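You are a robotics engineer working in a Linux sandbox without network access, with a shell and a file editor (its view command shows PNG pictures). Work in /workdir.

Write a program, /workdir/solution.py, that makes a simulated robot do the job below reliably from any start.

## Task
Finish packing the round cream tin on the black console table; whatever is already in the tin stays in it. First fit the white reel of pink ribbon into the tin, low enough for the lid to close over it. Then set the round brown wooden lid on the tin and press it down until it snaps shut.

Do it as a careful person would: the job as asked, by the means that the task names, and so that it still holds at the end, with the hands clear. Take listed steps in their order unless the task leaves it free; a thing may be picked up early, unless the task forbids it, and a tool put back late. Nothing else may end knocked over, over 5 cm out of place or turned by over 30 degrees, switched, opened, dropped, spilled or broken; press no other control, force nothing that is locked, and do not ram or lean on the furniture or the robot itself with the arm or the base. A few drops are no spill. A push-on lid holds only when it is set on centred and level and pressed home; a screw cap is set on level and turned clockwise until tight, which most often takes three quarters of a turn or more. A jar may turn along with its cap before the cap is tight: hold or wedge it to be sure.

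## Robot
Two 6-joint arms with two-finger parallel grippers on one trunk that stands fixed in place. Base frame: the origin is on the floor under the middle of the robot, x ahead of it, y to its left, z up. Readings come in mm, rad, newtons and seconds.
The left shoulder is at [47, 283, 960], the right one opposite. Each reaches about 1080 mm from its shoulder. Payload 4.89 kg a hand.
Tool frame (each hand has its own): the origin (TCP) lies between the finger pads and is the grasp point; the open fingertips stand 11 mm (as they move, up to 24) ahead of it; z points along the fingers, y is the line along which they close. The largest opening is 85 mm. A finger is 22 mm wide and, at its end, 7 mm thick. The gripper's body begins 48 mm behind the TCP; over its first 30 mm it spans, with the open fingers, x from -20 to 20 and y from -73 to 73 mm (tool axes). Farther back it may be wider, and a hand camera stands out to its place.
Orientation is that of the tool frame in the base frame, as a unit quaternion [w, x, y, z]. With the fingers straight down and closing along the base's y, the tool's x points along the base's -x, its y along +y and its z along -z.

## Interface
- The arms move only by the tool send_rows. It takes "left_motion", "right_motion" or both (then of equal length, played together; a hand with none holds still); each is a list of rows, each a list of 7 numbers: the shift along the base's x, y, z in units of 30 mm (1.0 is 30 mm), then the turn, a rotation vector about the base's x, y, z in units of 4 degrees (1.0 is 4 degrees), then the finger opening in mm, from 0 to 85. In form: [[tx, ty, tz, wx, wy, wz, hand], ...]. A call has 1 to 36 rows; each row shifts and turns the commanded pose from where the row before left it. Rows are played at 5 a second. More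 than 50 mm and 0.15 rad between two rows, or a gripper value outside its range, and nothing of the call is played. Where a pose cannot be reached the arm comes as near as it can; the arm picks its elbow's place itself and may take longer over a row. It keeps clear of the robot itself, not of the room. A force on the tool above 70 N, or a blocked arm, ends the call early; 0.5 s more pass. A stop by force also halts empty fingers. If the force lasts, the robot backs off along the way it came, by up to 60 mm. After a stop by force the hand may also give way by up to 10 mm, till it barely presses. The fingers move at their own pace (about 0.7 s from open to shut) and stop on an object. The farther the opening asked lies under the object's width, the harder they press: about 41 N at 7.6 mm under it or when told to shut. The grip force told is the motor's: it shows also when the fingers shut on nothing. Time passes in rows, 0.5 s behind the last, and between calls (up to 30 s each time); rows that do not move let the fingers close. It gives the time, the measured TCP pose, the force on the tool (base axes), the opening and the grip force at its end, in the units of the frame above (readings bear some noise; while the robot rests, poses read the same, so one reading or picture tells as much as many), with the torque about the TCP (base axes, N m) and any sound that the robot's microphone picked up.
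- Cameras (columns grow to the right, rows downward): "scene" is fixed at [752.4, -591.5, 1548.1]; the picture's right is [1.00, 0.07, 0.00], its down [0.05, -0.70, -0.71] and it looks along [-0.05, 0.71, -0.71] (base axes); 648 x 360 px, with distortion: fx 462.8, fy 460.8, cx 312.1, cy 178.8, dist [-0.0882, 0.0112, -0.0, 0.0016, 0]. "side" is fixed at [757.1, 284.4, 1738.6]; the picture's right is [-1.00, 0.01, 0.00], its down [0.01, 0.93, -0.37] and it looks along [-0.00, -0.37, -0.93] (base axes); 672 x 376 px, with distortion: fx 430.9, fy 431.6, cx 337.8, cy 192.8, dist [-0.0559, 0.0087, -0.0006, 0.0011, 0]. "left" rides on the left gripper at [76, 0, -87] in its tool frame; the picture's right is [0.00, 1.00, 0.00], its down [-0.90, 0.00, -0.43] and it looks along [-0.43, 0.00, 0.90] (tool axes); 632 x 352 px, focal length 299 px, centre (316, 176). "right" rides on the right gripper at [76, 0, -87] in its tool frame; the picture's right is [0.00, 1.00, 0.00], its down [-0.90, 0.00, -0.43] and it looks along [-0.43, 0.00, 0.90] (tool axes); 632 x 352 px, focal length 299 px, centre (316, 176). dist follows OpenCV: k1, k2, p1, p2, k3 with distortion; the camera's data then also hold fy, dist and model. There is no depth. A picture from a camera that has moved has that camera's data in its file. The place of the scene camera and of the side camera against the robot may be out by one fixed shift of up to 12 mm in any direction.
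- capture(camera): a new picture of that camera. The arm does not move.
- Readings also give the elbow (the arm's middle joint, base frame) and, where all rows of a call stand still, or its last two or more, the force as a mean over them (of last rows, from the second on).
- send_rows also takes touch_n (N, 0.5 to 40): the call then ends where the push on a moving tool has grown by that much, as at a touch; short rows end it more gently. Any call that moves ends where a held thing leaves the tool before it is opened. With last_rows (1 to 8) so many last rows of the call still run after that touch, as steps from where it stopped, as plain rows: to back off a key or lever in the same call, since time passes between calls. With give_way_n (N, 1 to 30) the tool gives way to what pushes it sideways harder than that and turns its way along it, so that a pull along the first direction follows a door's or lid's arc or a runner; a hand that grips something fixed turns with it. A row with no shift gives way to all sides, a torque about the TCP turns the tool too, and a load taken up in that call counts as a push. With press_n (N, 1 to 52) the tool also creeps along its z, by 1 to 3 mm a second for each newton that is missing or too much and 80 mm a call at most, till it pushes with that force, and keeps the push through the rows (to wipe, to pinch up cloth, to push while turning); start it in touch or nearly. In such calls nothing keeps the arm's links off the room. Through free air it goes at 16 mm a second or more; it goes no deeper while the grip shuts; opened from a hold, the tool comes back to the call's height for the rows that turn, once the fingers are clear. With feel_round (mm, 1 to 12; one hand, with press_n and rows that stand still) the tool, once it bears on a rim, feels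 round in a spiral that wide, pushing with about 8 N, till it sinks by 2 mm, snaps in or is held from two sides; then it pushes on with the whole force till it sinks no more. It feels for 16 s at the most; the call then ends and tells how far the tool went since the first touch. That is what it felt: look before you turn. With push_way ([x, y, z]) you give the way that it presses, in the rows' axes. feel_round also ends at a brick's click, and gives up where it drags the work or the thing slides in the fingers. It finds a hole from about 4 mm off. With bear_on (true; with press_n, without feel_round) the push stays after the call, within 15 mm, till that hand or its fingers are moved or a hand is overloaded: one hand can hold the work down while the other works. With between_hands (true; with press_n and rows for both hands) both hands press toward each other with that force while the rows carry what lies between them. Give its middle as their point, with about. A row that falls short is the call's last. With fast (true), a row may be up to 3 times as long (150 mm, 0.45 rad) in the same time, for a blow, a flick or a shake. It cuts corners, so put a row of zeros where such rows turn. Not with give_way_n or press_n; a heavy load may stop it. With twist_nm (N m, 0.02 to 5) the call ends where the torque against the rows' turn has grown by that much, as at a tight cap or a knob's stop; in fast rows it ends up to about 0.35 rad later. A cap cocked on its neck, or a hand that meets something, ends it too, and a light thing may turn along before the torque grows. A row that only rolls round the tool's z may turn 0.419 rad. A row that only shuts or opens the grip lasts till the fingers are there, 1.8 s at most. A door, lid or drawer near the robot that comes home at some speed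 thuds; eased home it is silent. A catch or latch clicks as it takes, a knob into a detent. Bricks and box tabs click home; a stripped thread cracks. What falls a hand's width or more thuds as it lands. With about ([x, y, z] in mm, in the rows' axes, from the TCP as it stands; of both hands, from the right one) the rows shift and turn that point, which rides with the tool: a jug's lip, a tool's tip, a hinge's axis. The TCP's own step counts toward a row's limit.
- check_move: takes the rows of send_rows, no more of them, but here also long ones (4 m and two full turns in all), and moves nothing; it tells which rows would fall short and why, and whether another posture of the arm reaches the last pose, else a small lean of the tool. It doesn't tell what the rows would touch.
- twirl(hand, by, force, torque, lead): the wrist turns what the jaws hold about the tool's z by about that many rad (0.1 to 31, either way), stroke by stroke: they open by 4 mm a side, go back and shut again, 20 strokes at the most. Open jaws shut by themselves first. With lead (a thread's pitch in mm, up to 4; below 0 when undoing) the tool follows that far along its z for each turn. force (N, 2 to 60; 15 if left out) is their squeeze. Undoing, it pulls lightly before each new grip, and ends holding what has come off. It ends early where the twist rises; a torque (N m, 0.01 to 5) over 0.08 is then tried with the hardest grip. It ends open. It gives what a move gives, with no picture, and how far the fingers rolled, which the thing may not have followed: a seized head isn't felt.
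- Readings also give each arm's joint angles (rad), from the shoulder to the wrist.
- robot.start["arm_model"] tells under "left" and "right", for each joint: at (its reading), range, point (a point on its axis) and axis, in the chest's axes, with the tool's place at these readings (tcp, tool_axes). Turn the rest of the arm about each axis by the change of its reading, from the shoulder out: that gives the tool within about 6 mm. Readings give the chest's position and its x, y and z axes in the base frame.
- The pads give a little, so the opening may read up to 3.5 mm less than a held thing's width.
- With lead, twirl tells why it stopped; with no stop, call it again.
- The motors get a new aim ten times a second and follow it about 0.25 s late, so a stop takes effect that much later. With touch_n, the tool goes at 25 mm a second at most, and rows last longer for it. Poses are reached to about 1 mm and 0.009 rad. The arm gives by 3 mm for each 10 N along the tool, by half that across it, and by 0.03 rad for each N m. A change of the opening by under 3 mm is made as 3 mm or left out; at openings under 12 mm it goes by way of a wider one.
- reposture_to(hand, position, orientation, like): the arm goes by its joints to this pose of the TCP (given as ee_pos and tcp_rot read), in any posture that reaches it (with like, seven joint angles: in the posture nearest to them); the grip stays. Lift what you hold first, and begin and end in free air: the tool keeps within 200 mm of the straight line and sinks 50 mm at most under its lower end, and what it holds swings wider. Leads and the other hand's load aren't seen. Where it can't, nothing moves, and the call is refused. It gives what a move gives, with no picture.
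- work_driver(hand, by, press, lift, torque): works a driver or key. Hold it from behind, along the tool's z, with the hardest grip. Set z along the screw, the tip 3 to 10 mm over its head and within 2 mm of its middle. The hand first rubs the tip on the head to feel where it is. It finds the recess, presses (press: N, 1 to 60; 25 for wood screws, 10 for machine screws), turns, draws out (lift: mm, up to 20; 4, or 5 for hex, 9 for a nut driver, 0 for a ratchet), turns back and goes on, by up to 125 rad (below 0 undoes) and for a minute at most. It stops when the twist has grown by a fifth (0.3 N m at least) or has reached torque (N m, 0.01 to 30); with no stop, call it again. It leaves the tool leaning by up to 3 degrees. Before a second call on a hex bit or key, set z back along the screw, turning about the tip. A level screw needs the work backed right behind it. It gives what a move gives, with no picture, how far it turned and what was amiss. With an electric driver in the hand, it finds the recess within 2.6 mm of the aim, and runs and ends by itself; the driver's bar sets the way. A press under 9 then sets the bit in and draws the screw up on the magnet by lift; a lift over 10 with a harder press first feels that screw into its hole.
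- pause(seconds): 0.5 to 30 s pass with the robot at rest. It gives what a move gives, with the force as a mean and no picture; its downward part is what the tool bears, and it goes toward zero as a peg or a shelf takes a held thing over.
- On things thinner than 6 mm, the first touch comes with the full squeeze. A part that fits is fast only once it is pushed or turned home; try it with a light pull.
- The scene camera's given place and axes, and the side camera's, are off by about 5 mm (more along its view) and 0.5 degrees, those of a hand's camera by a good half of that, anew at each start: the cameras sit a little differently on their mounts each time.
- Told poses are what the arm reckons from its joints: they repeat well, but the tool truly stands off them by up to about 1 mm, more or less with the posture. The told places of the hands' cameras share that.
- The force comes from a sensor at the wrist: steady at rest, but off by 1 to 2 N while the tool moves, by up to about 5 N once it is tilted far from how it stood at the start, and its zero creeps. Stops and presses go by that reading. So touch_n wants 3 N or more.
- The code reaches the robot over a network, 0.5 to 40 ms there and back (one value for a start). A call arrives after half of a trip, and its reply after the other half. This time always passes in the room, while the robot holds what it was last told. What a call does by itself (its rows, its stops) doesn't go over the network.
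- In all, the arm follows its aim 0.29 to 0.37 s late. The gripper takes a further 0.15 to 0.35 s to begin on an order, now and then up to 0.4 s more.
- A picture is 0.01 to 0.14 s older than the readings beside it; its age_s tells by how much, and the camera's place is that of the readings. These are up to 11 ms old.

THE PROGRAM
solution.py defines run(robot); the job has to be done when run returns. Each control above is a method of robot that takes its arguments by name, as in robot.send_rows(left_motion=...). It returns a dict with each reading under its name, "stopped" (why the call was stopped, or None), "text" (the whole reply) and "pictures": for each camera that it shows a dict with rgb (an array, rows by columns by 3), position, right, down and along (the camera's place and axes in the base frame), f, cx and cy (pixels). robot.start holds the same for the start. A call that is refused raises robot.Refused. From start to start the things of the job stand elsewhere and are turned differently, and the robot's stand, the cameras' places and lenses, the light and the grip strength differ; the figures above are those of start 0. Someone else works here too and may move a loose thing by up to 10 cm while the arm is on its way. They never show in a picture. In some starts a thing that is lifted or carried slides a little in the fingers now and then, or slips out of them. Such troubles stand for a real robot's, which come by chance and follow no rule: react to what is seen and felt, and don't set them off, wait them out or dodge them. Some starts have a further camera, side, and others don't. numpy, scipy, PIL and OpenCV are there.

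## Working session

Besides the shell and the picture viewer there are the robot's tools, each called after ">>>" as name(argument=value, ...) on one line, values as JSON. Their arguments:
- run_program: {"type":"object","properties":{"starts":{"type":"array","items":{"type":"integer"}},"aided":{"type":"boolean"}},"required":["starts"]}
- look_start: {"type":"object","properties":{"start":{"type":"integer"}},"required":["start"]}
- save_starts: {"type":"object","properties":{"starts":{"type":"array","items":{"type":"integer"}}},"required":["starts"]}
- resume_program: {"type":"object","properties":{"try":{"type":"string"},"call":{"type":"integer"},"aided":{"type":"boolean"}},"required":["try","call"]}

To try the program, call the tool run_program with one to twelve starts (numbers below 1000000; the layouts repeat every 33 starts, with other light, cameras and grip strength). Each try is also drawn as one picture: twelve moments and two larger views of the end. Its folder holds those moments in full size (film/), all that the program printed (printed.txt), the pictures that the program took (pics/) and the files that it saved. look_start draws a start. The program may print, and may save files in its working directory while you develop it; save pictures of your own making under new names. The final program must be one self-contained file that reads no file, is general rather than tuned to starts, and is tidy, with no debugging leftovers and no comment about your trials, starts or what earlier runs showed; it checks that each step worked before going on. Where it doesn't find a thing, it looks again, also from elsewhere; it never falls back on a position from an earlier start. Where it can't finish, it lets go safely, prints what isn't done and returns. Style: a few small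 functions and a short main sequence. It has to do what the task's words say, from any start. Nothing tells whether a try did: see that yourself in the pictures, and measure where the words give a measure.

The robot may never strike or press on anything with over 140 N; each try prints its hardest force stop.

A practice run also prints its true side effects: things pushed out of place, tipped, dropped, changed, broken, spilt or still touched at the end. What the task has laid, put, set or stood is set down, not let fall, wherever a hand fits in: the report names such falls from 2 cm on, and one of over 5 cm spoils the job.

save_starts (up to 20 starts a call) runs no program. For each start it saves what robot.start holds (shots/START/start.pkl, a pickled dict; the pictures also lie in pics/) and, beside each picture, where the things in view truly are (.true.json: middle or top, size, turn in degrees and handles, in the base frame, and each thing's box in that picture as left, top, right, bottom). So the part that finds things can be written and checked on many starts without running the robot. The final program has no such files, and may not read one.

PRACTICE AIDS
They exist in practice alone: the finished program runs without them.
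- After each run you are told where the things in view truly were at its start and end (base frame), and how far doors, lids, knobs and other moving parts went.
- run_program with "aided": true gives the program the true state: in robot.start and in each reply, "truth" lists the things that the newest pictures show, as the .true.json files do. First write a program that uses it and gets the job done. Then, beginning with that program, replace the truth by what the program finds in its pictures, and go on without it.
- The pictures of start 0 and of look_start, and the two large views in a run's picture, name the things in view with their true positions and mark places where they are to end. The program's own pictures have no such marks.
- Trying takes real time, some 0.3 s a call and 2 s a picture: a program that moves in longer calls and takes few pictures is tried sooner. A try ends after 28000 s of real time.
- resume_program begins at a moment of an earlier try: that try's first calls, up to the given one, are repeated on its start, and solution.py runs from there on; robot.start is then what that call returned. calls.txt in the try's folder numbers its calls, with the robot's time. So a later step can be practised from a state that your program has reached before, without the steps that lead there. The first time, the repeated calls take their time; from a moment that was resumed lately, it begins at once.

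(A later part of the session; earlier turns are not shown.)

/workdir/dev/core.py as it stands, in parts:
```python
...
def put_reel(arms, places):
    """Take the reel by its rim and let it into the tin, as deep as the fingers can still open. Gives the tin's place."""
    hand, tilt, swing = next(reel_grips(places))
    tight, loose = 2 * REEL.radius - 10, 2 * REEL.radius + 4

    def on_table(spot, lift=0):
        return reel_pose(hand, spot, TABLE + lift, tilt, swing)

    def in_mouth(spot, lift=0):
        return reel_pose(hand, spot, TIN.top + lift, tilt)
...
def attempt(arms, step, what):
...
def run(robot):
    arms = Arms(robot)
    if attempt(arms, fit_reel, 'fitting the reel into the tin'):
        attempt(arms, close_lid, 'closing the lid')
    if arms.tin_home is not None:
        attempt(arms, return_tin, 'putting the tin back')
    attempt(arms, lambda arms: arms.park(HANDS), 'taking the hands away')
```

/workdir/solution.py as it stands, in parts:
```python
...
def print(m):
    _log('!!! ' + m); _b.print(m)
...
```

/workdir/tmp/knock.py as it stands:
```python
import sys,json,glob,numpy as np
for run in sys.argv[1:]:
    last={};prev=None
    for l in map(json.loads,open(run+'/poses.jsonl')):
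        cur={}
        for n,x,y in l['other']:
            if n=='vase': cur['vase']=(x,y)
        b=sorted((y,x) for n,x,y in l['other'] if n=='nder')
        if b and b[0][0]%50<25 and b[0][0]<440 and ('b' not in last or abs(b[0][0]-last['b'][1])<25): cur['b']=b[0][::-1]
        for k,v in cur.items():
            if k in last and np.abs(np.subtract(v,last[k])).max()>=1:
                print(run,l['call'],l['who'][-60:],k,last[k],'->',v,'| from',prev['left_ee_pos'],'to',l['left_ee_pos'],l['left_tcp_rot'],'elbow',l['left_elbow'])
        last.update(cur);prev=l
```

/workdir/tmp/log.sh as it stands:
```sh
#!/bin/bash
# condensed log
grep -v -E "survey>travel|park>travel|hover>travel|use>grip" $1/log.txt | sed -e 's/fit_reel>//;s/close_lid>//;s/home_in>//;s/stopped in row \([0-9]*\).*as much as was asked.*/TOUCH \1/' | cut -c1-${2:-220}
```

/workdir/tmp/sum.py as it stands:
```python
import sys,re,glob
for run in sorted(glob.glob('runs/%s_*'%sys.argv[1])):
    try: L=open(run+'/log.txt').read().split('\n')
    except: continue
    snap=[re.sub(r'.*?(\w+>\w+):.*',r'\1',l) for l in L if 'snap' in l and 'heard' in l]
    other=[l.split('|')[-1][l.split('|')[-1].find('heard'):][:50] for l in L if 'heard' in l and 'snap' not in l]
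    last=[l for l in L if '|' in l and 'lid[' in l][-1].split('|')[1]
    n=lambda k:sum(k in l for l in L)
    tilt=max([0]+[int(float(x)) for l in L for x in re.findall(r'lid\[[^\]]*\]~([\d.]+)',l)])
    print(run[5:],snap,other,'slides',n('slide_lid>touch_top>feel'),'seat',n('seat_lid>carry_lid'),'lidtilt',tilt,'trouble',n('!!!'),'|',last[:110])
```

```bash
cd /workdir && python3 tmp/sum.py 017 && python3 tmp/knock.py runs/017_start*; tmp/log.sh runs/017_start66 200 | head -170
```

```text
017_start66 ['release_lid>spread'] [] slides 2 seat 1 lidtilt 2 trouble 0 |  eel[968, -11, 788] tin[967, -10, 790]y48 lid[967, -10, 827] 
017_start67 ['press_lid>bear_down'] [] slides 0 seat 1 lidtilt 1 trouble 0 |  eel[962, 11, 788] tin[961, 9, 790]y-15 lid[961, 9, 826] 
017_start69 ['release_lid>spread'] [] slides 0 seat 1 lidtilt 3 trouble 0 |  eel[845, 47, 788] tin[846, 48, 790]y-66 lid[845, 48, 827] 
017_start78 ['release_lid>spread'] [] slides 0 seat 1 lidtilt 1 trouble 0 |  eel[965, 53, 788] tin[964, 53, 790]y-14 lid[964, 53, 827] 
017_start79 ['release_lid>spread'] [] slides 0 seat 1 lidtilt 2 trouble 0 |  eel[922, 53, 788] tin[921, 53, 790]y-176 lid[921, 53, 827] 
017_start84 ['release_lid>spread'] [] slides 0 seat 1 lidtilt 1 trouble 0 |  eel[860, 64, 788] tin[859, 64, 790]y-15 lid[859, 64, 827] 
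017_start88 ['release_lid>spread'] [] slides 0 seat 1 lidtilt 2 trouble 0 |  eel[945, 50, 788] tin[947, 50, 790]y-16 lid[947, 50, 827] 
017_start92 ['release_lid>spread'] [] slides 1 seat 1 lidtilt 3 trouble 0 |  eel[882, -16, 788] tin[881, -16, 790]y-94 lid[880, -16, 827] 
017_start93 ['release_lid>spread'] [] slides 0 seat 1 lidtilt 2 trouble 1 |  eel[935, 39, 788] tin[934, 40, 790]y108 lid[934, 40, 827] 
      find tin in ['003_left']: [965.5 -11.5] score 0.77 err [-3.5 -0.5]
      find tin in ['004_right']: [969.5 -10.5] score 0.84 err [0.5 0.5]
      find lid in ['003_left']: [ 978.25 -172.75] score 0.91 err [-1.8 -2.8]
      find lid in ['004_right']: [ 980.75 -169.25] score 0.94 err [0.8 0.8]
      find reel in ['003_left']: [876.75 184.  ] score 0.99 err [-2.2 -2. ]
      find reel in ['004_right']: [880.   188.25] score 0.98 err [1.  2.2]
      find reel in ['011_left']: [877.75 185.5 ] score 0.95 err [-1.2 -0.5]
      find reel in ['013_left']: [878.  185.5] score 0.95 err [-1.  -0.5]
 14  20.1 put_reel>feel: l[870.9, 187.3, 775.4] F[0.4, 0.2, 0.2] w85.2 | eel[879, 186, 758] tin[969, -11, 790]y48 lid[980, -170, 757] 
 15  22.4 put_reel>grip: l[870.8, 187.3, 775.7] F[0.3, 0.0, 0.1] w76.5 | eel[879, 185, 758] tin[969, -11, 790]y48 lid[980, -170, 757] 
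      find tin in ['020_left']: [968.75 -11.75] score 0.65 err [-0.2 -0.8]
      find tin in ['022_left']: [968.5  -11.75] score 0.62 err [-0.5 -0.8]
 23  32.6 put_reel>feel: l[962.9, -8.8, 846.8] F[-0.1, 0.6, -0.5] w76.5 | eel[970, -12, 829] tin[969, -11, 790]y48 lid[980, -170, 757] 
 24  34.0 put_reel>grip: l[962.9, -8.8, 846.8] F[0.3, 0.6, 0.0] w81.2 | eel[970, -12, 788] tin[969, -11, 790]y48 lid[980, -170, 757] 
 25  35.1 put_reel>rise: l[963.0, -9.1, 900.3] F[0.0, 0.6, -0.6] w81.2 | eel[970, -12, 788] tin[969, -11, 790]y48 lid[980, -170, 757] 
      find tin in ['032_right']: [969.25 -10.75] score 0.74 err [0.2 0.2]
      find tin in ['034_right']: [969.5 -10.5] score 0.74 err [0.5 0.5]
 35  55.3 touch_top>feel: r[967.3, -10.6, 826.4] F[-1.0, -1.7, 0.3] w0.0 | eel[969, -11, 788] tin[969, -11, 790]y48 lid[980, -170, 757] TOUCH 17
 36  56.6 arrange>survey>rise: r[967.3, -10.1, 899.6] F[-0.5, -1.7, 0.1] w0.0 | eel[969, -11, 788] tin[969, -11, 790]y48 lid[980, -170, 757] 
      find tin in ['039_left']: [965.25 -12.  ] score 0.77 err [-3.8 -1. ]
      find tin in ['040_right']: [969.5  -10.25] score 0.83 err [0.5 0.8]
      find lid in ['039_left']: [ 977.75 -172.75] score 0.91 err [-2.2 -2.8]
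      find lid in ['040_right']: [ 980.75 -169.  ] score 0.94 err [0.8 1. ]
      find lid in ['047_right']: [ 980.75 -169.75] score 0.81 err [0.8 0.2]
      find lid in ['049_right']: [ 980.75 -170.  ] score 0.81 err [0.8 0. ]
 50  77.4 arrange>slide_lid>touch_top>feel: r[979.2, -170.1, 796.4] F[-0.1, -1.6, 1.6] w0.0 | eel[969, -11, 788] tin[969, -11, 790]y48 lid[980, -170, 757] TOUCH 9
 51  79.3 arrange>slide_lid>bear_down: r[979.1, -170.1, 796.3] F[-1.0, -1.9, 5.9] w0.0 | eel[969, -11, 788] tin[969, -11, 790]y48 lid[980, -170, 757] 
 52  82.2 arrange>slide_lid>bear_down: r[959.8, -189.1, 796.0] F[0.1, 0.3, 5.3] w0.0 | eel[969, -11, 788] tin[969, -11, 790]y48 lid[969, -182, 757] 
 53  83.4 arrange>survey>rise: r[959.9, -189.6, 896.4] F[-0.9, -1.3, 0.4] w0.0 | eel[969, -11, 788] tin[969, -11, 790]y48 lid[969, -182, 757] 
      find tin in ['056_left']: [965.5 -12. ] score 0.78 err [-3.5 -1. ]
      find tin in ['057_right']: [969.5  -10.75] score 0.85 err [0.5 0.2]
      find lid in ['056_left']: [ 966.5  -184.25] score 0.91 err [-2.5 -2.2]
      find lid in ['057_right']: [ 969.25 -180.75] score 0.95 err [0.2 1.2]
      find lid in ['064_right']: [ 969.75 -181.  ] score 0.80 err [0.8 1. ]
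      find lid in ['066_right']: [ 969.5  -181.25] score 0.81 err [0.5 0.8]
 67 103.5 arrange>slide_lid>touch_top>feel: r[968.3, -181.7, 796.4] F[-1.0, -1.7, 1.3] w0.0 | eel[969, -11, 788] tin[969, -11, 790]y48 lid[969, -182, 757] TOUCH 9
 68 105.3 arrange>slide_lid>bear_down: r[968.3, -181.7, 796.1] F[-2.6, -2.1, 6.9] w0.0 | eel[969, -11, 788] tin[969, -11, 790]y48 lid[969, -182, 757] 
 69 107.6 arrange>slide_lid>bear_down: r[958.7, -191.0, 796.0] F[-0.5, -1.0, 5.7] w0.0 | eel[969, -11, 788] tin[969, -11, 790]y48 lid[964, -187, 757] 
 70 108.9 arrange>survey>rise: r[957.9, -190.9, 896.2] F[-1.5, -1.7, -0.2] w0.0 | eel[969, -11, 788] tin[969, -11, 790]y48 lid[964, -187, 757] 
      find tin in ['073_left']: [965.75 -11.75] score 0.80 err [-3.2 -0.8]
      find tin in ['074_right']: [969.75 -10.  ] score 0.84 err [0.8 1. ]
      find lid in ['073_left']: [ 961.5  -189.75] score 0.90 err [-2.5 -2.8]
      find lid in ['074_right']: [ 964.25 -186.  ] score 0.95 err [0.2 1. ]
 77 120.7 set_lid>hover: l[911.6, -146.8, 902.9] F[0.0, 0.1, -0.5] w85.2 r[960.3, -251.9, 902.3] F[-0.3, -0.9, -0.6] w84.8 | eel[969, -11, 788] tin[969, -11, 790]y48 lid[964, -187, 757] 
 78 122.5 set_lid>hover: l[911.7, -146.7, 803.2] F[0.5, 0.1, 0.0] w85.2 r[960.7, -252.0, 803.4] F[0.4, -1.4, -0.1] w84.8 | eel[969, -11, 788] tin[969, -11, 790]y48 lid[964, -187, 757] 
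      find lid in ['079_left', '080_right']: [ 962.25 -187.  ] score 0.72 err [-1.8  0. ]
 81 124.0 set_lid>hover: l[910.5, -147.4, 803.2] F[0.9, 0.6, 0.0] w85.2 r[959.4, -252.5, 804.4] F[0.0, -1.0, 0.0] w84.8 | eel[969, -11, 788] tin[969, -11, 790]y48 lid[964, -187, 757] 
      find lid in ['082_left', '083_right']: [ 962.25 -186.75] score 0.72 err [-1.8  0.2]
 84 127.0 set_lid>feel: l[909.1, -147.1, 763.5] F[0.0, 0.4, 0.1] w85.2 r[958.5, -252.3, 763.4] F[0.1, -1.1, 0.3] w84.8 | eel[969, -11, 788] tin[969, -11, 790]y48 lid[964, -187, 757] 
 85 128.7 set_lid: l[918.8, -154.5, 764.7] F[-0.8, 2.9, -0.2] w85.2 r[959.1, -240.7, 763.9] F[1.2, -3.2, -0.6] w85.2 | eel[969, -11, 788] tin[969, -11, 790]y48 lid[962, -187, 758] 
 86 130.0 set_lid>squeeze_lid>spread: l[919.6, -155.4, 764.6] F[-2.9, 6.5, 0.8] w86.0 r[958.9, -240.5, 764.2] F[4.3, -7.3, -1.1] w86.0 | eel[969, -11, 788] tin[969, -11, 790]y48 lid[962, -187, 758] 
 87 131.3 set_lid>squeeze_lid>spread: l[920.4, -156.2, 764.6] F[-6.8, 10.8, 2.0] w86.0 r[959.3, -241.1, 764.7] F[7.2, -12.2, -1.1] w86.0 | eel[969, -11, 788] tin[969, -11, 790]y48 lid[963, -188, 758]~
 88 132.6 set_lid>squeeze_lid>spread: l[920.2, -156.0, 764.7] F[-8.0, 11.0, 1.9] w86.5 r[958.8, -241.0, 764.9] F[8.3, -13.1, -1.3] w86.0 | eel[969, -11, 788] tin[969, -11, 790]y48 lid[963, -188, 758]~
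 89 133.8 set_lid>squeeze_lid>spread: l[920.6, -156.2, 764.7] F[-9.4, 13.3, 2.1] w86.5 r[959.1, -241.0, 765.2] F[9.2, -14.8, -1.7] w86.0 | eel[969, -11, 788] tin[969, -11, 790]y48 lid[963, -188, 758]~
 90 135.1 set_lid>squeeze_lid>spread: l[920.8, -156.6, 764.7] F[-9.8, 15.0, 2.4] w86.5 r[959.3, -241.3, 765.2] F[9.6, -15.5, -1.9] w86.5 | eel[969, -11, 788] tin[969, -11, 790]y48 lid[963, -188, 758]~
 91 137.8 set_lid>seat_lid>hover>carry_lid: l[920.9, -156.9, 877.8] F[-10.5, 14.7, -0.8] w86.5 r[959.3, -241.7, 879.9] F[11.3, -14.8, -1.2] w86.5 | eel[969, -11, 788] tin[969, -11, 790]y48 lid[963, -1
 92 141.3 set_lid>seat_lid>hover>carry_lid: l[931.0, 28.5, 877.5] F[-3.4, 12.8, -1.1] w86.5 r[956.1, -61.3, 878.8] F[4.1, -14.6, -0.1] w86.5 | eel[969, -11, 788] tin[969, -11, 790]y48 lid[968, -9, 871
 93 142.7 set_lid>seat_lid>hover>carry_lid: l[933.1, 28.2, 862.0] F[-4.9, 14.0, -0.6] w86.5 r[957.9, -61.5, 863.3] F[5.4, -14.3, 0.2] w86.5 | eel[969, -11, 788] tin[969, -11, 790]y48 lid[970, -10, 856
      find tin in ['094_left', '095_right']: [968. -11.] score 0.91 err [-1.  0.]
 96 144.2 set_lid>seat_lid>hover>carry_lid: l[930.4, 26.8, 861.0] F[-5.0, 14.5, -1.7] w86.5 r[955.4, -62.9, 862.4] F[5.5, -15.1, 0.7] w86.5 | eel[969, -11, 788] tin[969, -11, 790]y48 lid[967, -11, 855
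      find tin in ['097_left', '098_right']: [968. -11.] score 0.90 err [-1.  0.]
 99 145.7 set_lid>seat_lid>carry_lid: l[931.0, 26.8, 857.2] F[-4.0, 13.9, -0.6] w86.5 r[956.0, -62.5, 858.4] F[4.9, -14.7, 0.5] w86.5 | eel[969, -11, 788] tin[969, -11, 790]y48 lid[968, -11, 851]~2 
100 146.9 set_lid>seat_lid>lower_lid>carry_lid: l[930.9, 27.1, 855.1] F[-3.9, 12.1, -0.7] w86.5 r[955.9, -62.6, 856.8] F[4.1, -13.7, 0.0] w86.5 | eel[969, -11, 788] tin[969, -11, 790]y48 lid[968, -11,
101 148.2 set_lid>seat_lid>lower_lid>carry_lid: l[931.0, 26.8, 853.0] F[-4.8, 14.1, -1.1] w86.5 r[956.2, -63.0, 854.6] F[5.0, -14.6, 0.2] w86.5 | eel[969, -11, 788] tin[969, -11, 790]y48 lid[968, -11,
102 149.5 set_lid>seat_lid>lower_lid>carry_lid: l[930.9, 27.4, 850.8] F[-3.9, 12.4, -0.5] w86.5 r[955.9, -62.3, 852.8] F[3.6, -14.0, -0.1] w86.5 | eel[969, -11, 788] tin[969, -11, 790]y48 lid[968, -10
103 150.8 set_lid>seat_lid>lower_lid>carry_lid: l[931.1, 26.7, 849.0] F[-4.2, 13.3, -0.2] w86.5 r[956.0, -62.9, 850.5] F[4.6, -15.3, 0.1] w86.5 | eel[969, -11, 788] tin[969, -11, 790]y48 lid[968, -11,
104 152.0 set_lid>seat_lid>lower_lid>carry_lid: l[930.8, 26.9, 846.9] F[-4.1, 12.3, -0.6] w86.5 r[956.1, -62.6, 848.4] F[3.8, -13.6, 0.3] w86.5 | eel[969, -11, 788] tin[969, -11, 790]y48 lid[968, -11,
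105 153.3 set_lid>seat_lid>lower_lid>carry_lid: l[931.5, 26.8, 844.8] F[-5.7, 12.6, -1.0] w86.5 r[956.3, -62.8, 846.6] F[5.4, -13.7, 0.1] w86.5 | eel[969, -11, 788] tin[969, -11, 790]y48 lid[968, -11,
106 154.6 set_lid>seat_lid>lower_lid>carry_lid: l[930.8, 27.1, 843.0] F[-6.1, 12.9, -1.0] w86.5 r[955.7, -62.5, 844.6] F[5.7, -13.7, 0.0] w86.5 | eel[969, -11, 788] tin[969, -11, 790]y48 lid[968, -11,
107 155.9 set_lid>seat_lid>lower_lid>carry_lid: l[930.8, 27.1, 840.9] F[-5.2, 12.2, -0.5] w86.5 r[955.8, -62.7, 842.3] F[4.8, -12.9, -0.2] w86.5 | eel[969, -11, 788] tin[969, -11, 790]y48 lid[968, -11
108 157.2 set_lid>seat_lid>lower_lid>carry_lid: l[931.1, 26.9, 838.8] F[-5.9, 12.9, -0.6] w86.5 r[956.1, -62.7, 840.3] F[5.8, -13.1, 0.1] w86.5 | eel[969, -11, 788] tin[969, -11, 790]y48 lid[968, -11,
109 158.4 set_lid>seat_lid>lower_lid>carry_lid: l[930.7, 27.3, 836.8] F[-3.9, 13.0, -0.8] w86.5 r[956.1, -62.1, 838.1] F[4.4, -13.4, -0.1] w86.5 | eel[969, -11, 788] tin[969, -11, 790]y48 lid[968, -10
110 159.7 set_lid>seat_lid>lower_lid>carry_lid: l[931.1, 26.7, 834.9] F[-4.2, 14.1, -0.9] w86.5 r[956.1, -62.8, 836.2] F[5.2, -14.4, 0.2] w86.5 | eel[969, -11, 788] tin[968, -11, 790]y48 lid[968, -11,
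111 161.0 set_lid>seat_lid>lower_lid>carry_lid: l[930.9, 27.0, 834.0] F[-4.7, 12.6, 0.4] w86.5 r[955.9, -62.7, 834.5] F[5.0, -13.4, 1.4] w86.5 | eel[969, -11, 788] tin[968, -11, 790]y48 lid[968, -11, 
112 162.3 set_lid>seat_lid>lower_lid>carry_lid: l[931.3, 26.8, 833.9] F[-6.0, 13.0, 3.3] w86.5 r[956.2, -63.1, 833.2] F[5.8, -13.9, 1.5] w86.0 | eel[969, -11, 788] tin[968, -11, 790]y48 lid[968, -11, 
113 163.5 set_lid>seat_lid>lower_lid>carry_lid: l[931.2, 27.2, 833.6] F[-4.9, 13.2, 6.4] w86.5 r[956.3, -62.6, 832.8] F[5.2, -15.1, 4.2] w86.5 | eel[969, -11, 788] tin[968, -11, 790]y48 lid[968, -11, 
114 165.6 set_lid>release_lid>spread: l[927.5, 36.8, 829.8] F[0.1, 0.0, 0.1] w85.2 r[957.6, -69.9, 829.8] F[-0.2, -1.3, -0.6] w84.8 | eel[968, -11, 788] tin[967, -10, 790]y48 lid[967, -10, 827] heard:
115 166.9 set_lid>release_lid>rise: l[927.2, 37.2, 900.3] F[0.6, 0.0, -0.5] w85.2 r[957.5, -70.0, 899.5] F[0.1, -1.0, -1.4] w84.8 | eel[968, -11, 788] tin[967, -10, 790]y48 lid[967, -10, 827] 
116 168.0 set_lid>release_lid: l[881.3, 78.4, 901.4] F[0.5, 0.8, 0.3] w85.2 r[939.6, -129.1, 902.7] F[0.0, -0.8, -0.7] w84.8 | eel[968, -11, 788] tin[967, -10, 790]y48 lid[967, -10, 827] 
      find lid on the tin in ['119_left']: [965.   -11.75] score 0.71 err [-2.  -1.8]
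      find lid on the tin in ['120_right']: [968.75  -8.25] score 0.76 err [1.8 1.8]
      find lid on the tin in ['127_right']: [968.25  -9.  ] score 0.79 err [1.2 1. ]
      find lid on the tin in ['129_right']: [967.75  -9.25] score 0.78 err [0.8 0.8]
130 188.9 press_lid>touch_top>feel: r[966.4, -9.6, 865.9] F[-0.8, -1.3, 1.7] w0.0 | eel[968, -11, 788] tin[967, -10, 790]y48 lid[967, -10, 827] TOUCH 9
131 190.8 press_lid>bear_down: r[966.4, -9.6, 865.4] F[-3.1, -2.5, 16.8] w0.0 | eel[968, -11, 788] tin[967, -10, 790]y48 lid[967, -10, 827] 
```

View /workdir/runs/017_start66/film.png

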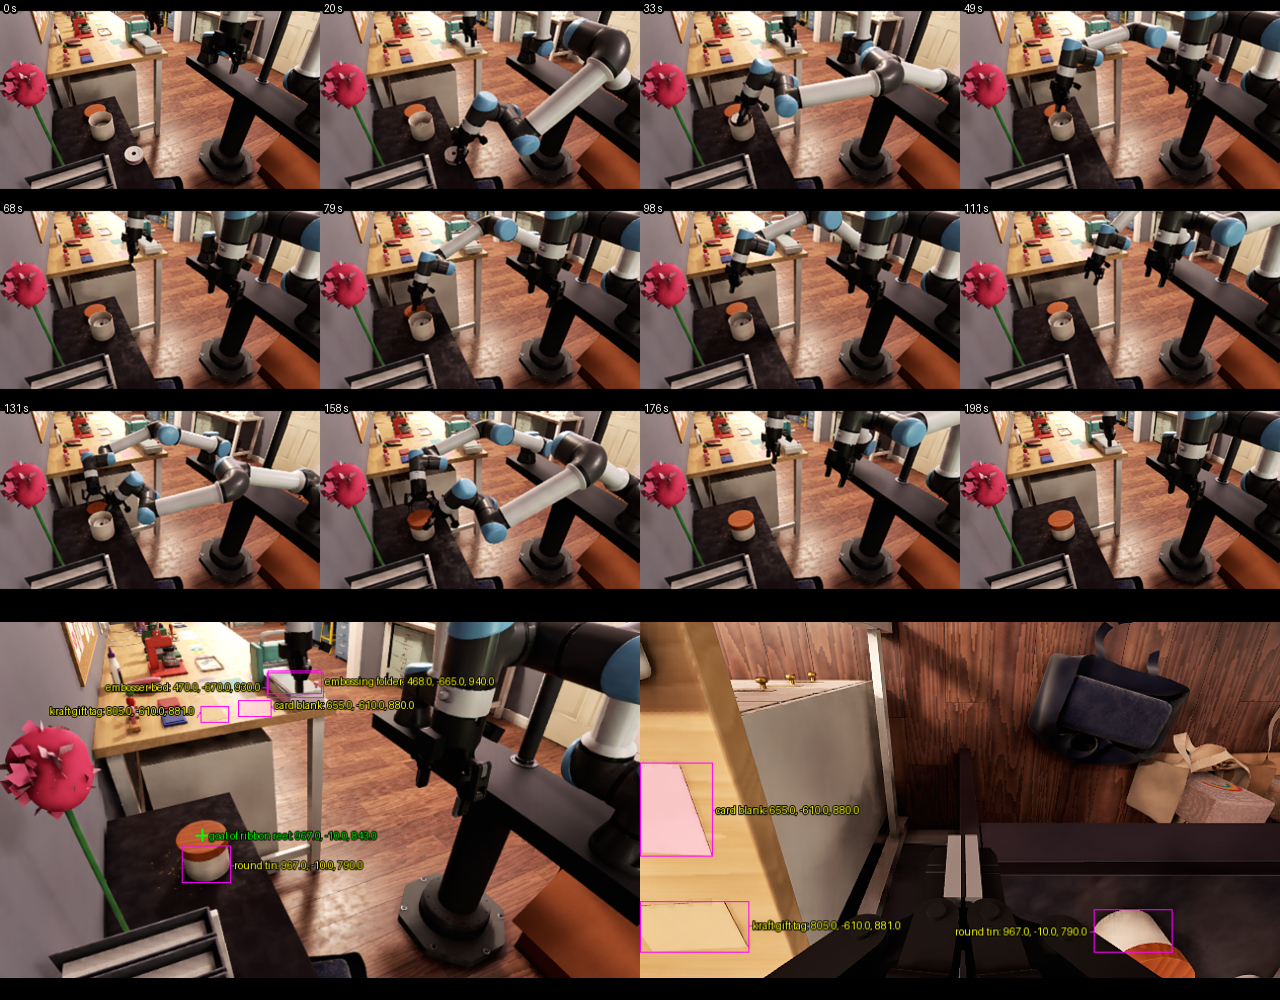

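```bash
cd /workdir && python3 - <<'E'
p='dev/core.py'
s=open(p).read()
s=s.replace('''"""Take the reel by its rim and let it into the tin, as deep as the fingers can still open. Gives the tin's place."""''','''"""Take the reel by its rim and hold it as deep in the tin as the fingers can open. Gives the tin's place."""''')
s=s.replace("""        attempt(arms, close_lid, 'closing the lid')
    if arms.tin_home""","""        attempt(arms, close_lid, 'closing the lid')
    else:
        print('Not done: closing the lid.')
    if arms.tin_home""")
open(p,'w').write(s)
import ast,re
t=ast.parse(s)
names=[n.name for n in ast.walk(t) if isinstance(n,(ast.FunctionDef,ast.ClassDef))]
for n in t.body:
    if isinstance(n,ast.Assign):
        for x in ast.walk(n.targets[0]):
            if isinstance(x,ast.Name): names.append(x.id)
print('used once:',[n for n in names if len(re.findall(r'\b'+n+r'\b',s))<2])
E
awk 'length > 120 {print FILENAME": "FNR": "length}' dev/core.py; cp dev/core.py solution.py; grep -n "open(\|truth\|import" solution.py; tail -12 solution.py; wc -l solution.py
```

```text
used once: ['run', '__init__']
7:from collections import namedtuple
8:from itertools import product
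10:import cv2
11:import numpy as np
12:from scipy.ndimage import map_coordinates
13:from scipy.spatial.transform import Rotation
    return False


def run(robot):
    arms = Arms(robot)
    if attempt(arms, fit_reel, 'fitting the reel into the tin'):
        attempt(arms, close_lid, 'closing the lid')
    else:
        print('Not done: closing the lid.')
    if arms.tin_home is not None:
        attempt(arms, return_tin, 'putting the tin back')
    attempt(arms, lambda arms: arms.park(HANDS), 'taking the hands away')
682 solution.py
```

>>> run_program(starts=[1000,1001,1002,1003,1004,1005,1006,1007,1008,1009,1010,1011])

```text
start 1000: the program ran to its end; ended at 192 s after 137 calls; force stops 0; side effects: none; picture: runs/018_start1000/film.png
truly, at the start (base frame, mm): ribbon reel middle [860.0, -37.0, 758.0], turned -153.0 degrees; round tin middle [1013.0, -75.0, 790.0], turned -166.0 degrees; card blank middle [605.0, -660.0, 880.0], turned -93.0 degrees; embossing folder middle [418.0, -715.0, 940.0], turned to -0.0 degrees (shut 0.0, open 105.0)
truly, at the end (base frame, mm): ribbon reel middle [997.0, -76.0, 788.0], turned -158.0 degrees; round tin middle [996.0, -75.0, 790.0], turned -167.0 degrees; card blank middle [605.0, -660.0, 880.0], turned -93.0 degrees; kraft gift tag middle [755.0, -660.0, 881.0], turned -86.0 degrees
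truly, parts that move: embossing folder turns from 0 (shut) to 105 (open) degrees: -0 at the start, -0 to -0 on the way, -0 at the end; near console drawer slides from 0 (shut) to 240 (open) mm: 0 at the start, 0 to 0 on the way, 0 at the end

start 1001: the program ran to its end; ended at 138 s after 100 calls; force stops 0; side effects: none; picture: runs/018_start1001/film.png
truly, at the start (base frame, mm): ribbon reel middle [782.0, 359.0, 758.0], turned 88.0 degrees; round tin middle [978.0, 71.0, 790.0], turned 64.0 degrees; paper flower vase middle [1020.0, 260.0, 996.0], turned 0.0 degrees; ring binder middle [990.0, 365.0, 887.0], turned -90.0 degrees; ring binder middle [990.0, 412.0, 887.0], turned -90.0 degrees; ring binder middle [990.0, 460.0, 887.0], turned -90.0 degrees
truly, at the end (base frame, mm): ribbon reel middle [979.0, 71.0, 788.0], turned 62.0 degrees; round tin middle [978.0, 71.0, 790.0], turned 64.0 degrees; card blank middle [555.0, -610.0, 880.0], turned -93.0 degrees; kraft gift tag middle [705.0, -610.0, 881.0], turned -86.0 degrees; paper flower vase middle [1020.0, 260.0, 996.0], turned 0.0 degrees; ring binder middle [990.0, 365.0, 887.0], turned -90.0 degrees; ink pad middle [845.0, -620.0, 887.0], turned -90.0 degrees; ring binder middle [990.0, 412.0, 887.0], turned -90.0 degrees; embossing folder middle [368.0, -665.0, 940.0], turned to -0.0 degrees (shut 0.0, open 105.0)
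truly, parts that move: near console drawer slides from 0 (shut) to 240 (open) mm: 0 at the start, 0 to 0 on the way, 0 at the end; embossing folder turns from 0 (shut) to 105 (open) degrees: -0 at the start, -0 to -0 on the way, -0 at the end

start 1002: the program ran to its end; ended at 129 s after 97 calls; force stops 0; side effects: none; picture: runs/018_start1002/film.png
truly, at the start (base frame, mm): ribbon reel middle [908.0, 180.0, 758.0], turned 18.0 degrees; round tin middle [965.0, 50.0, 790.0], turned -14.0 degrees
truly, at the end (base frame, mm): ribbon reel middle [966.0, 51.0, 788.0], turned 8.0 degrees; round tin middle [964.0, 50.0, 790.0], turned -14.0 degrees; card blank middle [605.0, -560.0, 880.0], turned -93.0 degrees; kraft gift tag middle [755.0, -560.0, 881.0], turned -86.0 degrees; embossing folder middle [418.0, -615.0, 940.0], turned to -0.0 degrees (shut 0.0, open 105.0); embosser bed middle [420.0, -620.0, 930.0], slid to -1.0 (shut -1.0, open 237.0); ink pad middle [895.0, -570.0, 887.0], turned -90.0 degrees; card blank middle [605.0, -715.0, 880.0], turned -90.0 degrees
truly, parts that move: near console drawer slides from 0 (shut) to 240 (open) mm: 0 at the start, 0 to 0 on the way, 0 at the end; embossing folder turns from 0 (shut) to 105 (open) degrees: -0 at the start, -0 to -0 on the way, -0 at the end; embosser bed slides from -1 (shut) to 237 (open) mm: -1 at the start, -1 to -1 on the way, -1 at the end

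start 1003: the program ran to its end; ended at 126 s after 97 calls; force stops 0; side effects: none; picture: runs/018_start1003/film.png
truly, at the start (base frame, mm): ribbon reel middle [874.0, 230.0, 758.0], turned -28.0 degrees; round tin middle [923.0, 53.0, 790.0], turned -176.0 degrees; paper flower vase middle [1070.0, 260.0, 996.0], turned 0.0 degrees; ring binder middle [1040.0, 365.0, 887.0], turned -90.0 degrees; ring binder middle [1040.0, 412.0, 887.0], turned -90.0 degrees; ring binder middle [1040.0, 460.0, 887.0], turned -90.0 degrees; card blank middle [605.0, -610.0, 880.0], turned -93.0 degrees
truly, at the end (base frame, mm): ribbon reel middle [923.0, 54.0, 788.0], turned -46.0 degrees; round tin middle [922.0, 54.0, 790.0], turned -176.0 degrees; card blank middle [605.0, -610.0, 880.0], turned -93.0 degrees; kraft gift tag middle [755.0, -610.0, 881.0], turned -86.0 degrees; embossing folder middle [418.0, -665.0, 940.0], turned to -0.0 degrees (shut 0.0, open 105.0); embosser bed middle [420.0, -670.0, 930.0], slid to -1.0 (shut -1.0, open 237.0)
truly, parts that move: near console drawer slides from 0 (shut) to 240 (open) mm: 0 at the start, 0 to 0 on the way, 0 at the end; embossing folder turns from 0 (shut) to 105 (open) degrees: -0 at the start, -0 to -0 on the way, -0 at the end; embosser bed slides from -1 (shut) to 237 (open) mm: -1 at the start, -1 to -1 on the way, -1 at the end

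start 1004: the program ran to its end; ended at 168 s after 128 calls; force stops 0; side effects: none; picture: runs/018_start1004/film.png
truly, at the start (base frame, mm): ribbon reel middle [910.0, 290.0, 758.0], turned 92.0 degrees; round tin middle [971.0, 95.0, 790.0], turned -120.0 degrees
truly, at the end (base frame, mm): ribbon reel middle [940.0, 94.0, 788.0], turned 85.0 degrees; round tin middle [940.0, 95.0, 790.0], turned -121.0 degrees; card blank middle [655.0, -560.0, 880.0], turned -93.0 degrees; embossing folder middle [468.0, -615.0, 940.0], turned to -0.0 degrees (shut 0.0, open 105.0); embosser bed middle [470.0, -620.0, 930.0], slid to -1.0 (shut -1.0, open 237.0); kraft gift tag middle [805.0, -560.0, 881.0], turned -86.0 degrees
truly, parts that move: embossing folder turns from 0 (shut) to 105 (open) degrees: -0 at the start, -0 to -0 on the way, -0 at the end; embosser bed slides from -1 (shut) to 237 (open) mm: -1 at the start, -1 to -1 on the way, -1 at the end; near console drawer slides from 0 (shut) to 240 (open) mm: 0 at the start, 0 to 0 on the way, 0 at the end

start 1005: the program ran to its end; ended at 219 s after 159 calls; force stops 0; side effects: none; picture: runs/018_start1005/film.png
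truly, at the start (base frame, mm): ribbon reel middle [825.0, 140.0, 758.0], turned 77.0 degrees; round tin middle [1013.0, 38.0, 790.0], turned -77.0 degrees
truly, at the end (base frame, mm): ribbon reel middle [999.0, 34.0, 788.0], turned 134.0 degrees; round tin middle [997.0, 34.0, 790.0], turned -77.0 degrees; card blank middle [605.0, -660.0, 880.0], turned -93.0 degrees; kraft gift tag middle [755.0, -660.0, 881.0], turned -86.0 degrees
truly, parts that move: near console drawer slides from 0 (shut) to 240 (open) mm: 0 at the start, 0 to 0 on the way, 0 at the end
Trouble while fitting the reel into the tin: a move was stopped (stopped in row 4 (left hand): the held thing left the tool; the commanded pose is now the measured one).

start 1006: the program ran to its end; ended at 198 s after 139 calls; force stops 0; side effects: none; picture: runs/018_start1006/film.png
truly, at the start (base frame, mm): ribbon reel middle [832.0, 12.0, 758.0], turned -51.0 degrees; round tin middle [1070.0, -113.0, 790.0], turned -179.0 degrees; card blank middle [605.0, -610.0, 880.0], turned -93.0 degrees; kraft gift tag middle [755.0, -610.0, 881.0], turned -86.0 degrees; embossing folder middle [418.0, -665.0, 940.0], turned to -0.0 degrees (shut 0.0, open 105.0); embosser bed middle [420.0, -670.0, 930.0], slid to -1.0 (shut -1.0, open 237.0); ink pad middle [895.0, -620.0, 887.0], turned -90.0 degrees; kraft gift tag middle [755.0, -750.0, 881.0], turned -90.0 degrees; card blank middle [605.0, -765.0, 880.0], turned -90.0 degrees
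truly, at the end (base frame, mm): ribbon reel middle [1061.0, -104.0, 788.0], turned -52.0 degrees; round tin middle [1059.0, -104.0, 790.0], turned -176.0 degrees; card blank middle [605.0, -610.0, 880.0], turned -93.0 degrees; kraft gift tag middle [755.0, -610.0, 881.0], turned -86.0 degrees; embossing folder middle [418.0, -665.0, 940.0], turned to -0.0 degrees (shut 0.0, open 105.0); embosser bed middle [420.0, -670.0, 930.0], slid to -1.0 (shut -1.0, open 237.0)
truly, parts that move: embossing folder turns from 0 (shut) to 105 (open) degrees: -0 at the start, -0 to -0 on the way, -0 at the end; embosser bed slides from -1 (shut) to 237 (open) mm: -1 at the start, -1 to -1 on the way, -1 at the end; near console drawer slides from 0 (shut) to 240 (open) mm: 0 at the start, 0 to 0 on the way, 0 at the end

start 1007: the program ran to its end; ended at 127 s after 96 calls; force stops 0; side effects: none; picture: runs/018_start1007/film.png
truly, at the start (base frame, mm): ribbon reel middle [827.0, 384.0, 758.0], turned -95.0 degrees; round tin middle [856.0, 68.0, 790.0], turned 71.0 degrees
truly, at the end (base frame, mm): ribbon reel middle [855.0, 68.0, 788.0], turned -125.0 degrees; round tin middle [856.0, 68.0, 790.0], turned 71.0 degrees; card blank middle [555.0, -560.0, 880.0], turned -93.0 degrees; kraft gift tag middle [705.0, -560.0, 881.0], turned -86.0 degrees; ink pad middle [845.0, -570.0, 887.0], turned -90.0 degrees; round tin lid middle [855.0, 67.0, 827.0], turned -9.0 degrees; paper flower vase middle [1020.0, 310.0, 996.0], turned 0.0 degrees; ring binder middle [990.0, 415.0, 887.0], turned -90.0 degrees; kraft gift tag middle [705.0, -700.0, 881.0], turned -90.0 degrees
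truly, parts that move: near console drawer slides from 0 (shut) to 240 (open) mm: 0 at the start, 0 to 0 on the way, 0 at the end

start 1008: the program ran to its end; ended at 133 s after 97 calls; force stops 0; side effects: none; picture: runs/018_start1008/film.png
truly, at the start (base frame, mm): ribbon reel middle [788.0, 312.0, 758.0], turned -28.0 degrees; round tin middle [860.0, 65.0, 790.0], turned -15.0 degrees; round tin lid middle [880.0, -170.0, 757.0], turned 0.0 degrees
truly, at the end (base frame, mm): ribbon reel middle [857.0, 66.0, 788.0], turned -48.0 degrees; round tin middle [858.0, 66.0, 790.0], turned -15.0 degrees; card blank middle [555.0, -610.0, 880.0], turned -93.0 degrees; kraft gift tag middle [705.0, -610.0, 881.0], turned -86.0 degrees; round tin lid middle [858.0, 66.0, 827.0], turned -10.0 degrees; paper flower vase middle [1020.0, 260.0, 996.0], turned 0.0 degrees; ring binder middle [990.0, 365.0, 887.0], turned -90.0 degrees; ink pad middle [845.0, -620.0, 887.0], turned -90.0 degrees; ring binder middle [990.0, 412.0, 887.0], turned -90.0 degrees
truly, parts that move: near console drawer slides from 0 (shut) to 240 (open) mm: 0 at the start, 0 to 0 on the way, 0 at the end

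start 1009: the program ran to its end; ended at 203 s after 137 calls; force stops 0; side effects: none; picture: runs/018_start1009/film.png
truly, at the start (base frame, mm): ribbon reel middle [859.0, 139.0, 758.0], turned 42.0 degrees; round tin middle [1007.0, 30.0, 790.0], turned 179.0 degrees
truly, at the end (base frame, mm): ribbon reel middle [991.0, 29.0, 788.0], turned 46.0 degrees; round tin middle [991.0, 29.0, 790.0], turned -180.0 degrees; card blank middle [605.0, -660.0, 880.0], turned -93.0 degrees; kraft gift tag middle [755.0, -660.0, 881.0], turned -86.0 degrees
truly, parts that move: near console drawer slides from 0 (shut) to 240 (open) mm: 0 at the start, 0 to 0 on the way, 0 at the end

start 1010: the program ran to its end; ended at 134 s after 97 calls; force stops 0; side effects: none; picture: runs/018_start1010/film.png
truly, at the start (base frame, mm): ribbon reel middle [873.0, 367.0, 758.0], turned -14.0 degrees; round tin middle [951.0, 109.0, 790.0], turned 136.0 degrees
truly, at the end (base frame, mm): ribbon reel middle [950.0, 111.0, 788.0], turned -33.0 degrees; round tin middle [950.0, 111.0, 790.0], turned 136.0 degrees; card blank middle [605.0, -610.0, 880.0], turned -93.0 degrees; kraft gift tag middle [755.0, -610.0, 881.0], turned -86.0 degrees; embossing folder middle [418.0, -665.0, 940.0], turned to -0.0 degrees (shut 0.0, open 105.0); embosser bed middle [420.0, -670.0, 930.0], slid to -1.0 (shut -1.0, open 237.0)
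truly, parts that move: near console drawer slides from 0 (shut) to 240 (open) mm: 0 at the start, 0 to 0 on the way, 0 at the end; embossing folder turns from 0 (shut) to 105 (open) degrees: -0 at the start, -0 to -0 on the way, -0 at the end; embosser bed slides from -1 (shut) to 237 (open) mm: -1 at the start, -1 to -1 on the way, -1 at the end

start 1011: the program ran to its end; ended at 206 s after 140 calls; force stops 0; side effects: none; picture: runs/018_start1011/film.png
truly, at the start (base frame, mm): ribbon reel middle [838.0, 242.0, 758.0], turned 14.0 degrees; round tin middle [1014.0, -2.0, 790.0], turned 135.0 degrees; card blank middle [605.0, -610.0, 880.0], turned -93.0 degrees; kraft gift tag middle [755.0, -610.0, 881.0], turned -86.0 degrees; embossing folder middle [418.0, -665.0, 940.0], turned to -0.0 degrees (shut 0.0, open 105.0)
truly, at the end (base frame, mm): ribbon reel middle [1002.0, -9.0, 788.0], turned -4.0 degrees; round tin middle [1001.0, -10.0, 790.0], turned 135.0 degrees; card blank middle [605.0, -610.0, 880.0], turned -93.0 degrees; kraft gift tag middle [755.0, -610.0, 881.0], turned -86.0 degrees; embossing folder middle [418.0, -665.0, 940.0], turned to -0.0 degrees (shut 0.0, open 105.0); embosser bed middle [420.0, -670.0, 930.0], slid to -1.0 (shut -1.0, open 237.0)
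truly, parts that move: embossing folder turns from 0 (shut) to 105 (open) degrees: -0 at the start, -0 to -0 on the way, -0 at the end; near console drawer slides from 0 (shut) to 240 (open) mm: 0 at the start, 0 to 0 on the way, 0 at the end; embosser bed slides from -1 (shut) to 237 (open) mm: -1 at the start, -1 to -1 on the way, -1 at the end
```

```bash
cd /workdir && ls runs/018_start1000 runs/018_start1000/film; ls runs/018_start1000/pics | tail -8; for d in runs/018_start*; do echo "$d: $(cat $d/printed.txt | tr '\n' '|' | cut -c1-200)"; done; tail -12 runs/018_start1000/calls.txt; cat tmp/mont.py
```

```text
runs/018_start1000:
calls.txt
film
film.png
pics
printed.txt
solution.py

runs/018_start1000/film:
00_0s.png
01_17s.png
02_29s.png
03_48s.png
04_61s.png
05_79s.png
06_92s.png
07_112s.png
08_126s.png
09_149s.png
10_167s.png
11_192s.png
144_left.json
144_left.png
145_right.json
145_right.png
161_left.json
161_left.png
162_right.json
162_right.png
runs/018_start1000: 
runs/018_start1001: 
runs/018_start1002: 
runs/018_start1003: 
runs/018_start1004: 
runs/018_start1005: Trouble while fitting the reel into the tin: a move was stopped (stopped in row 4 (left hand): the held thing left the tool; the commanded pose is now the measured one).|
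runs/018_start1006: 
runs/018_start1007: 
runs/018_start1008: 
runs/018_start1009: 
runs/018_start1010: 
runs/018_start1011: 
126 169.3 s send_rows
127 176.3 s send_rows
128 177.9 s send_rows
129 179.9 s send_rows
130 180.8 s send_rows
131 182.2 s send_rows
132 183.8 s send_rows
133 186.4 s send_rows
134 186.4 s capture
135 186.5 s capture
136 189.4 s send_rows
137 192.3 s send_rows
import sys,cv2,numpy as np
out=sys.argv[1];cols=int(sys.argv[2]);fs=sys.argv[3:]
ims=[]
for f in fs:
    im=cv2.imread(f);im=cv2.resize(im,(632,352)) if im.shape[:2]!=(352,632) else im
    cv2.putText(im,'/'.join(f.split('/')[-3::2])[-28:],(4,14),0,0.5,(0,255,0),1);ims.append(im)
while len(ims)%cols: ims.append(np.zeros_like(ims[0]))
cv2.imwrite(out,np.vstack([np.hstack(ims[i:i+cols]) for i in range(0,len(ims),cols)]))
```

```bash
cd /workdir && cat > tmp/endview.py <<'E'
"""Crop of the closed tin in the last survey pictures of each run (hand cameras), plus the film's last frame."""
import sys,glob,json,cv2,numpy as np,re
tiles=[]
for d in sorted(glob.glob('runs/%s_start*'%sys.argv[1])):
    last=cv2.imread(sorted(glob.glob(d+'/film/*.png'))[-1])
    last=cv2.resize(last,(520,290))
    cv2.putText(last,d[-9:],(4,16),0,0.6,(0,255,0),2)
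    tiles.append(last)
while len(tiles)%3: tiles.append(np.zeros_like(tiles[0]))
cv2.imwrite('tmp/m.png',np.vstack([np.hstack(tiles[i:i+3]) for i in range(0,len(tiles),3)]))
E
python3 tmp/endview.py 018
```

```text
(no output)
```

View /workdir/tmp/m.png

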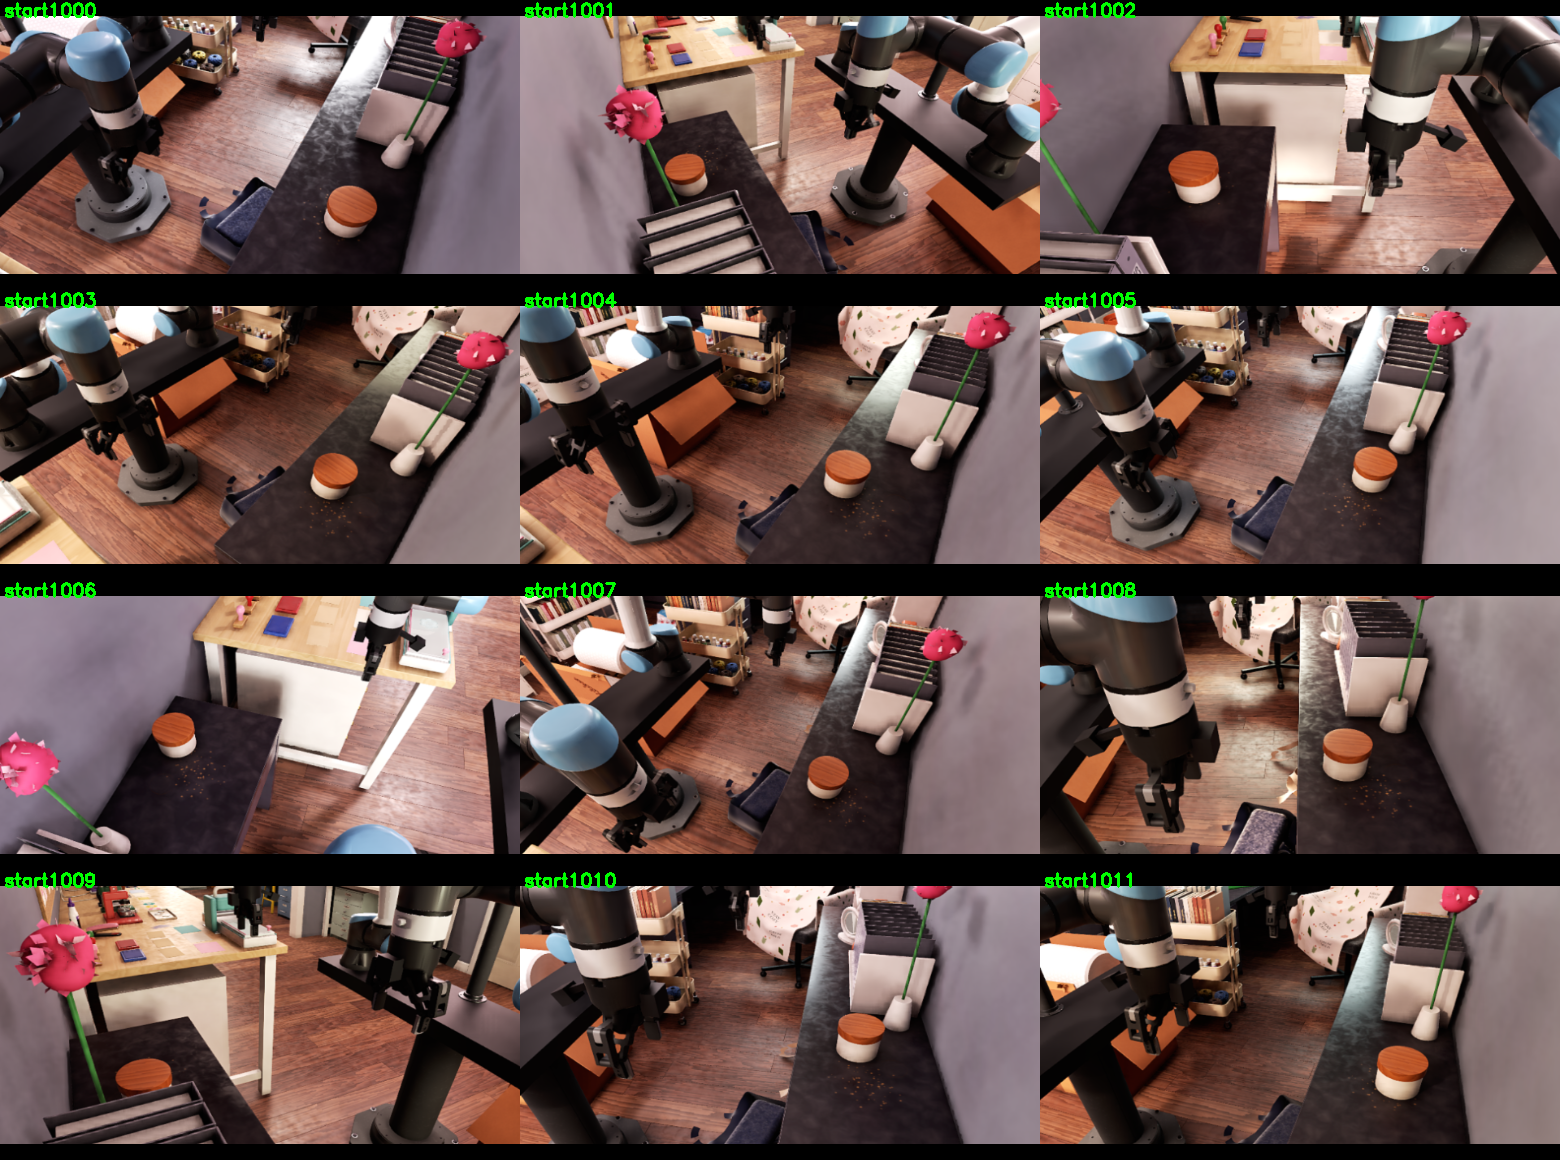

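```bash
cd /workdir && python3 tmp/mont.py tmp/m.png 2 runs/018_start1010/film/00_0s.png runs/018_start1010/film/11_*.png
```

```text
(no output)
```

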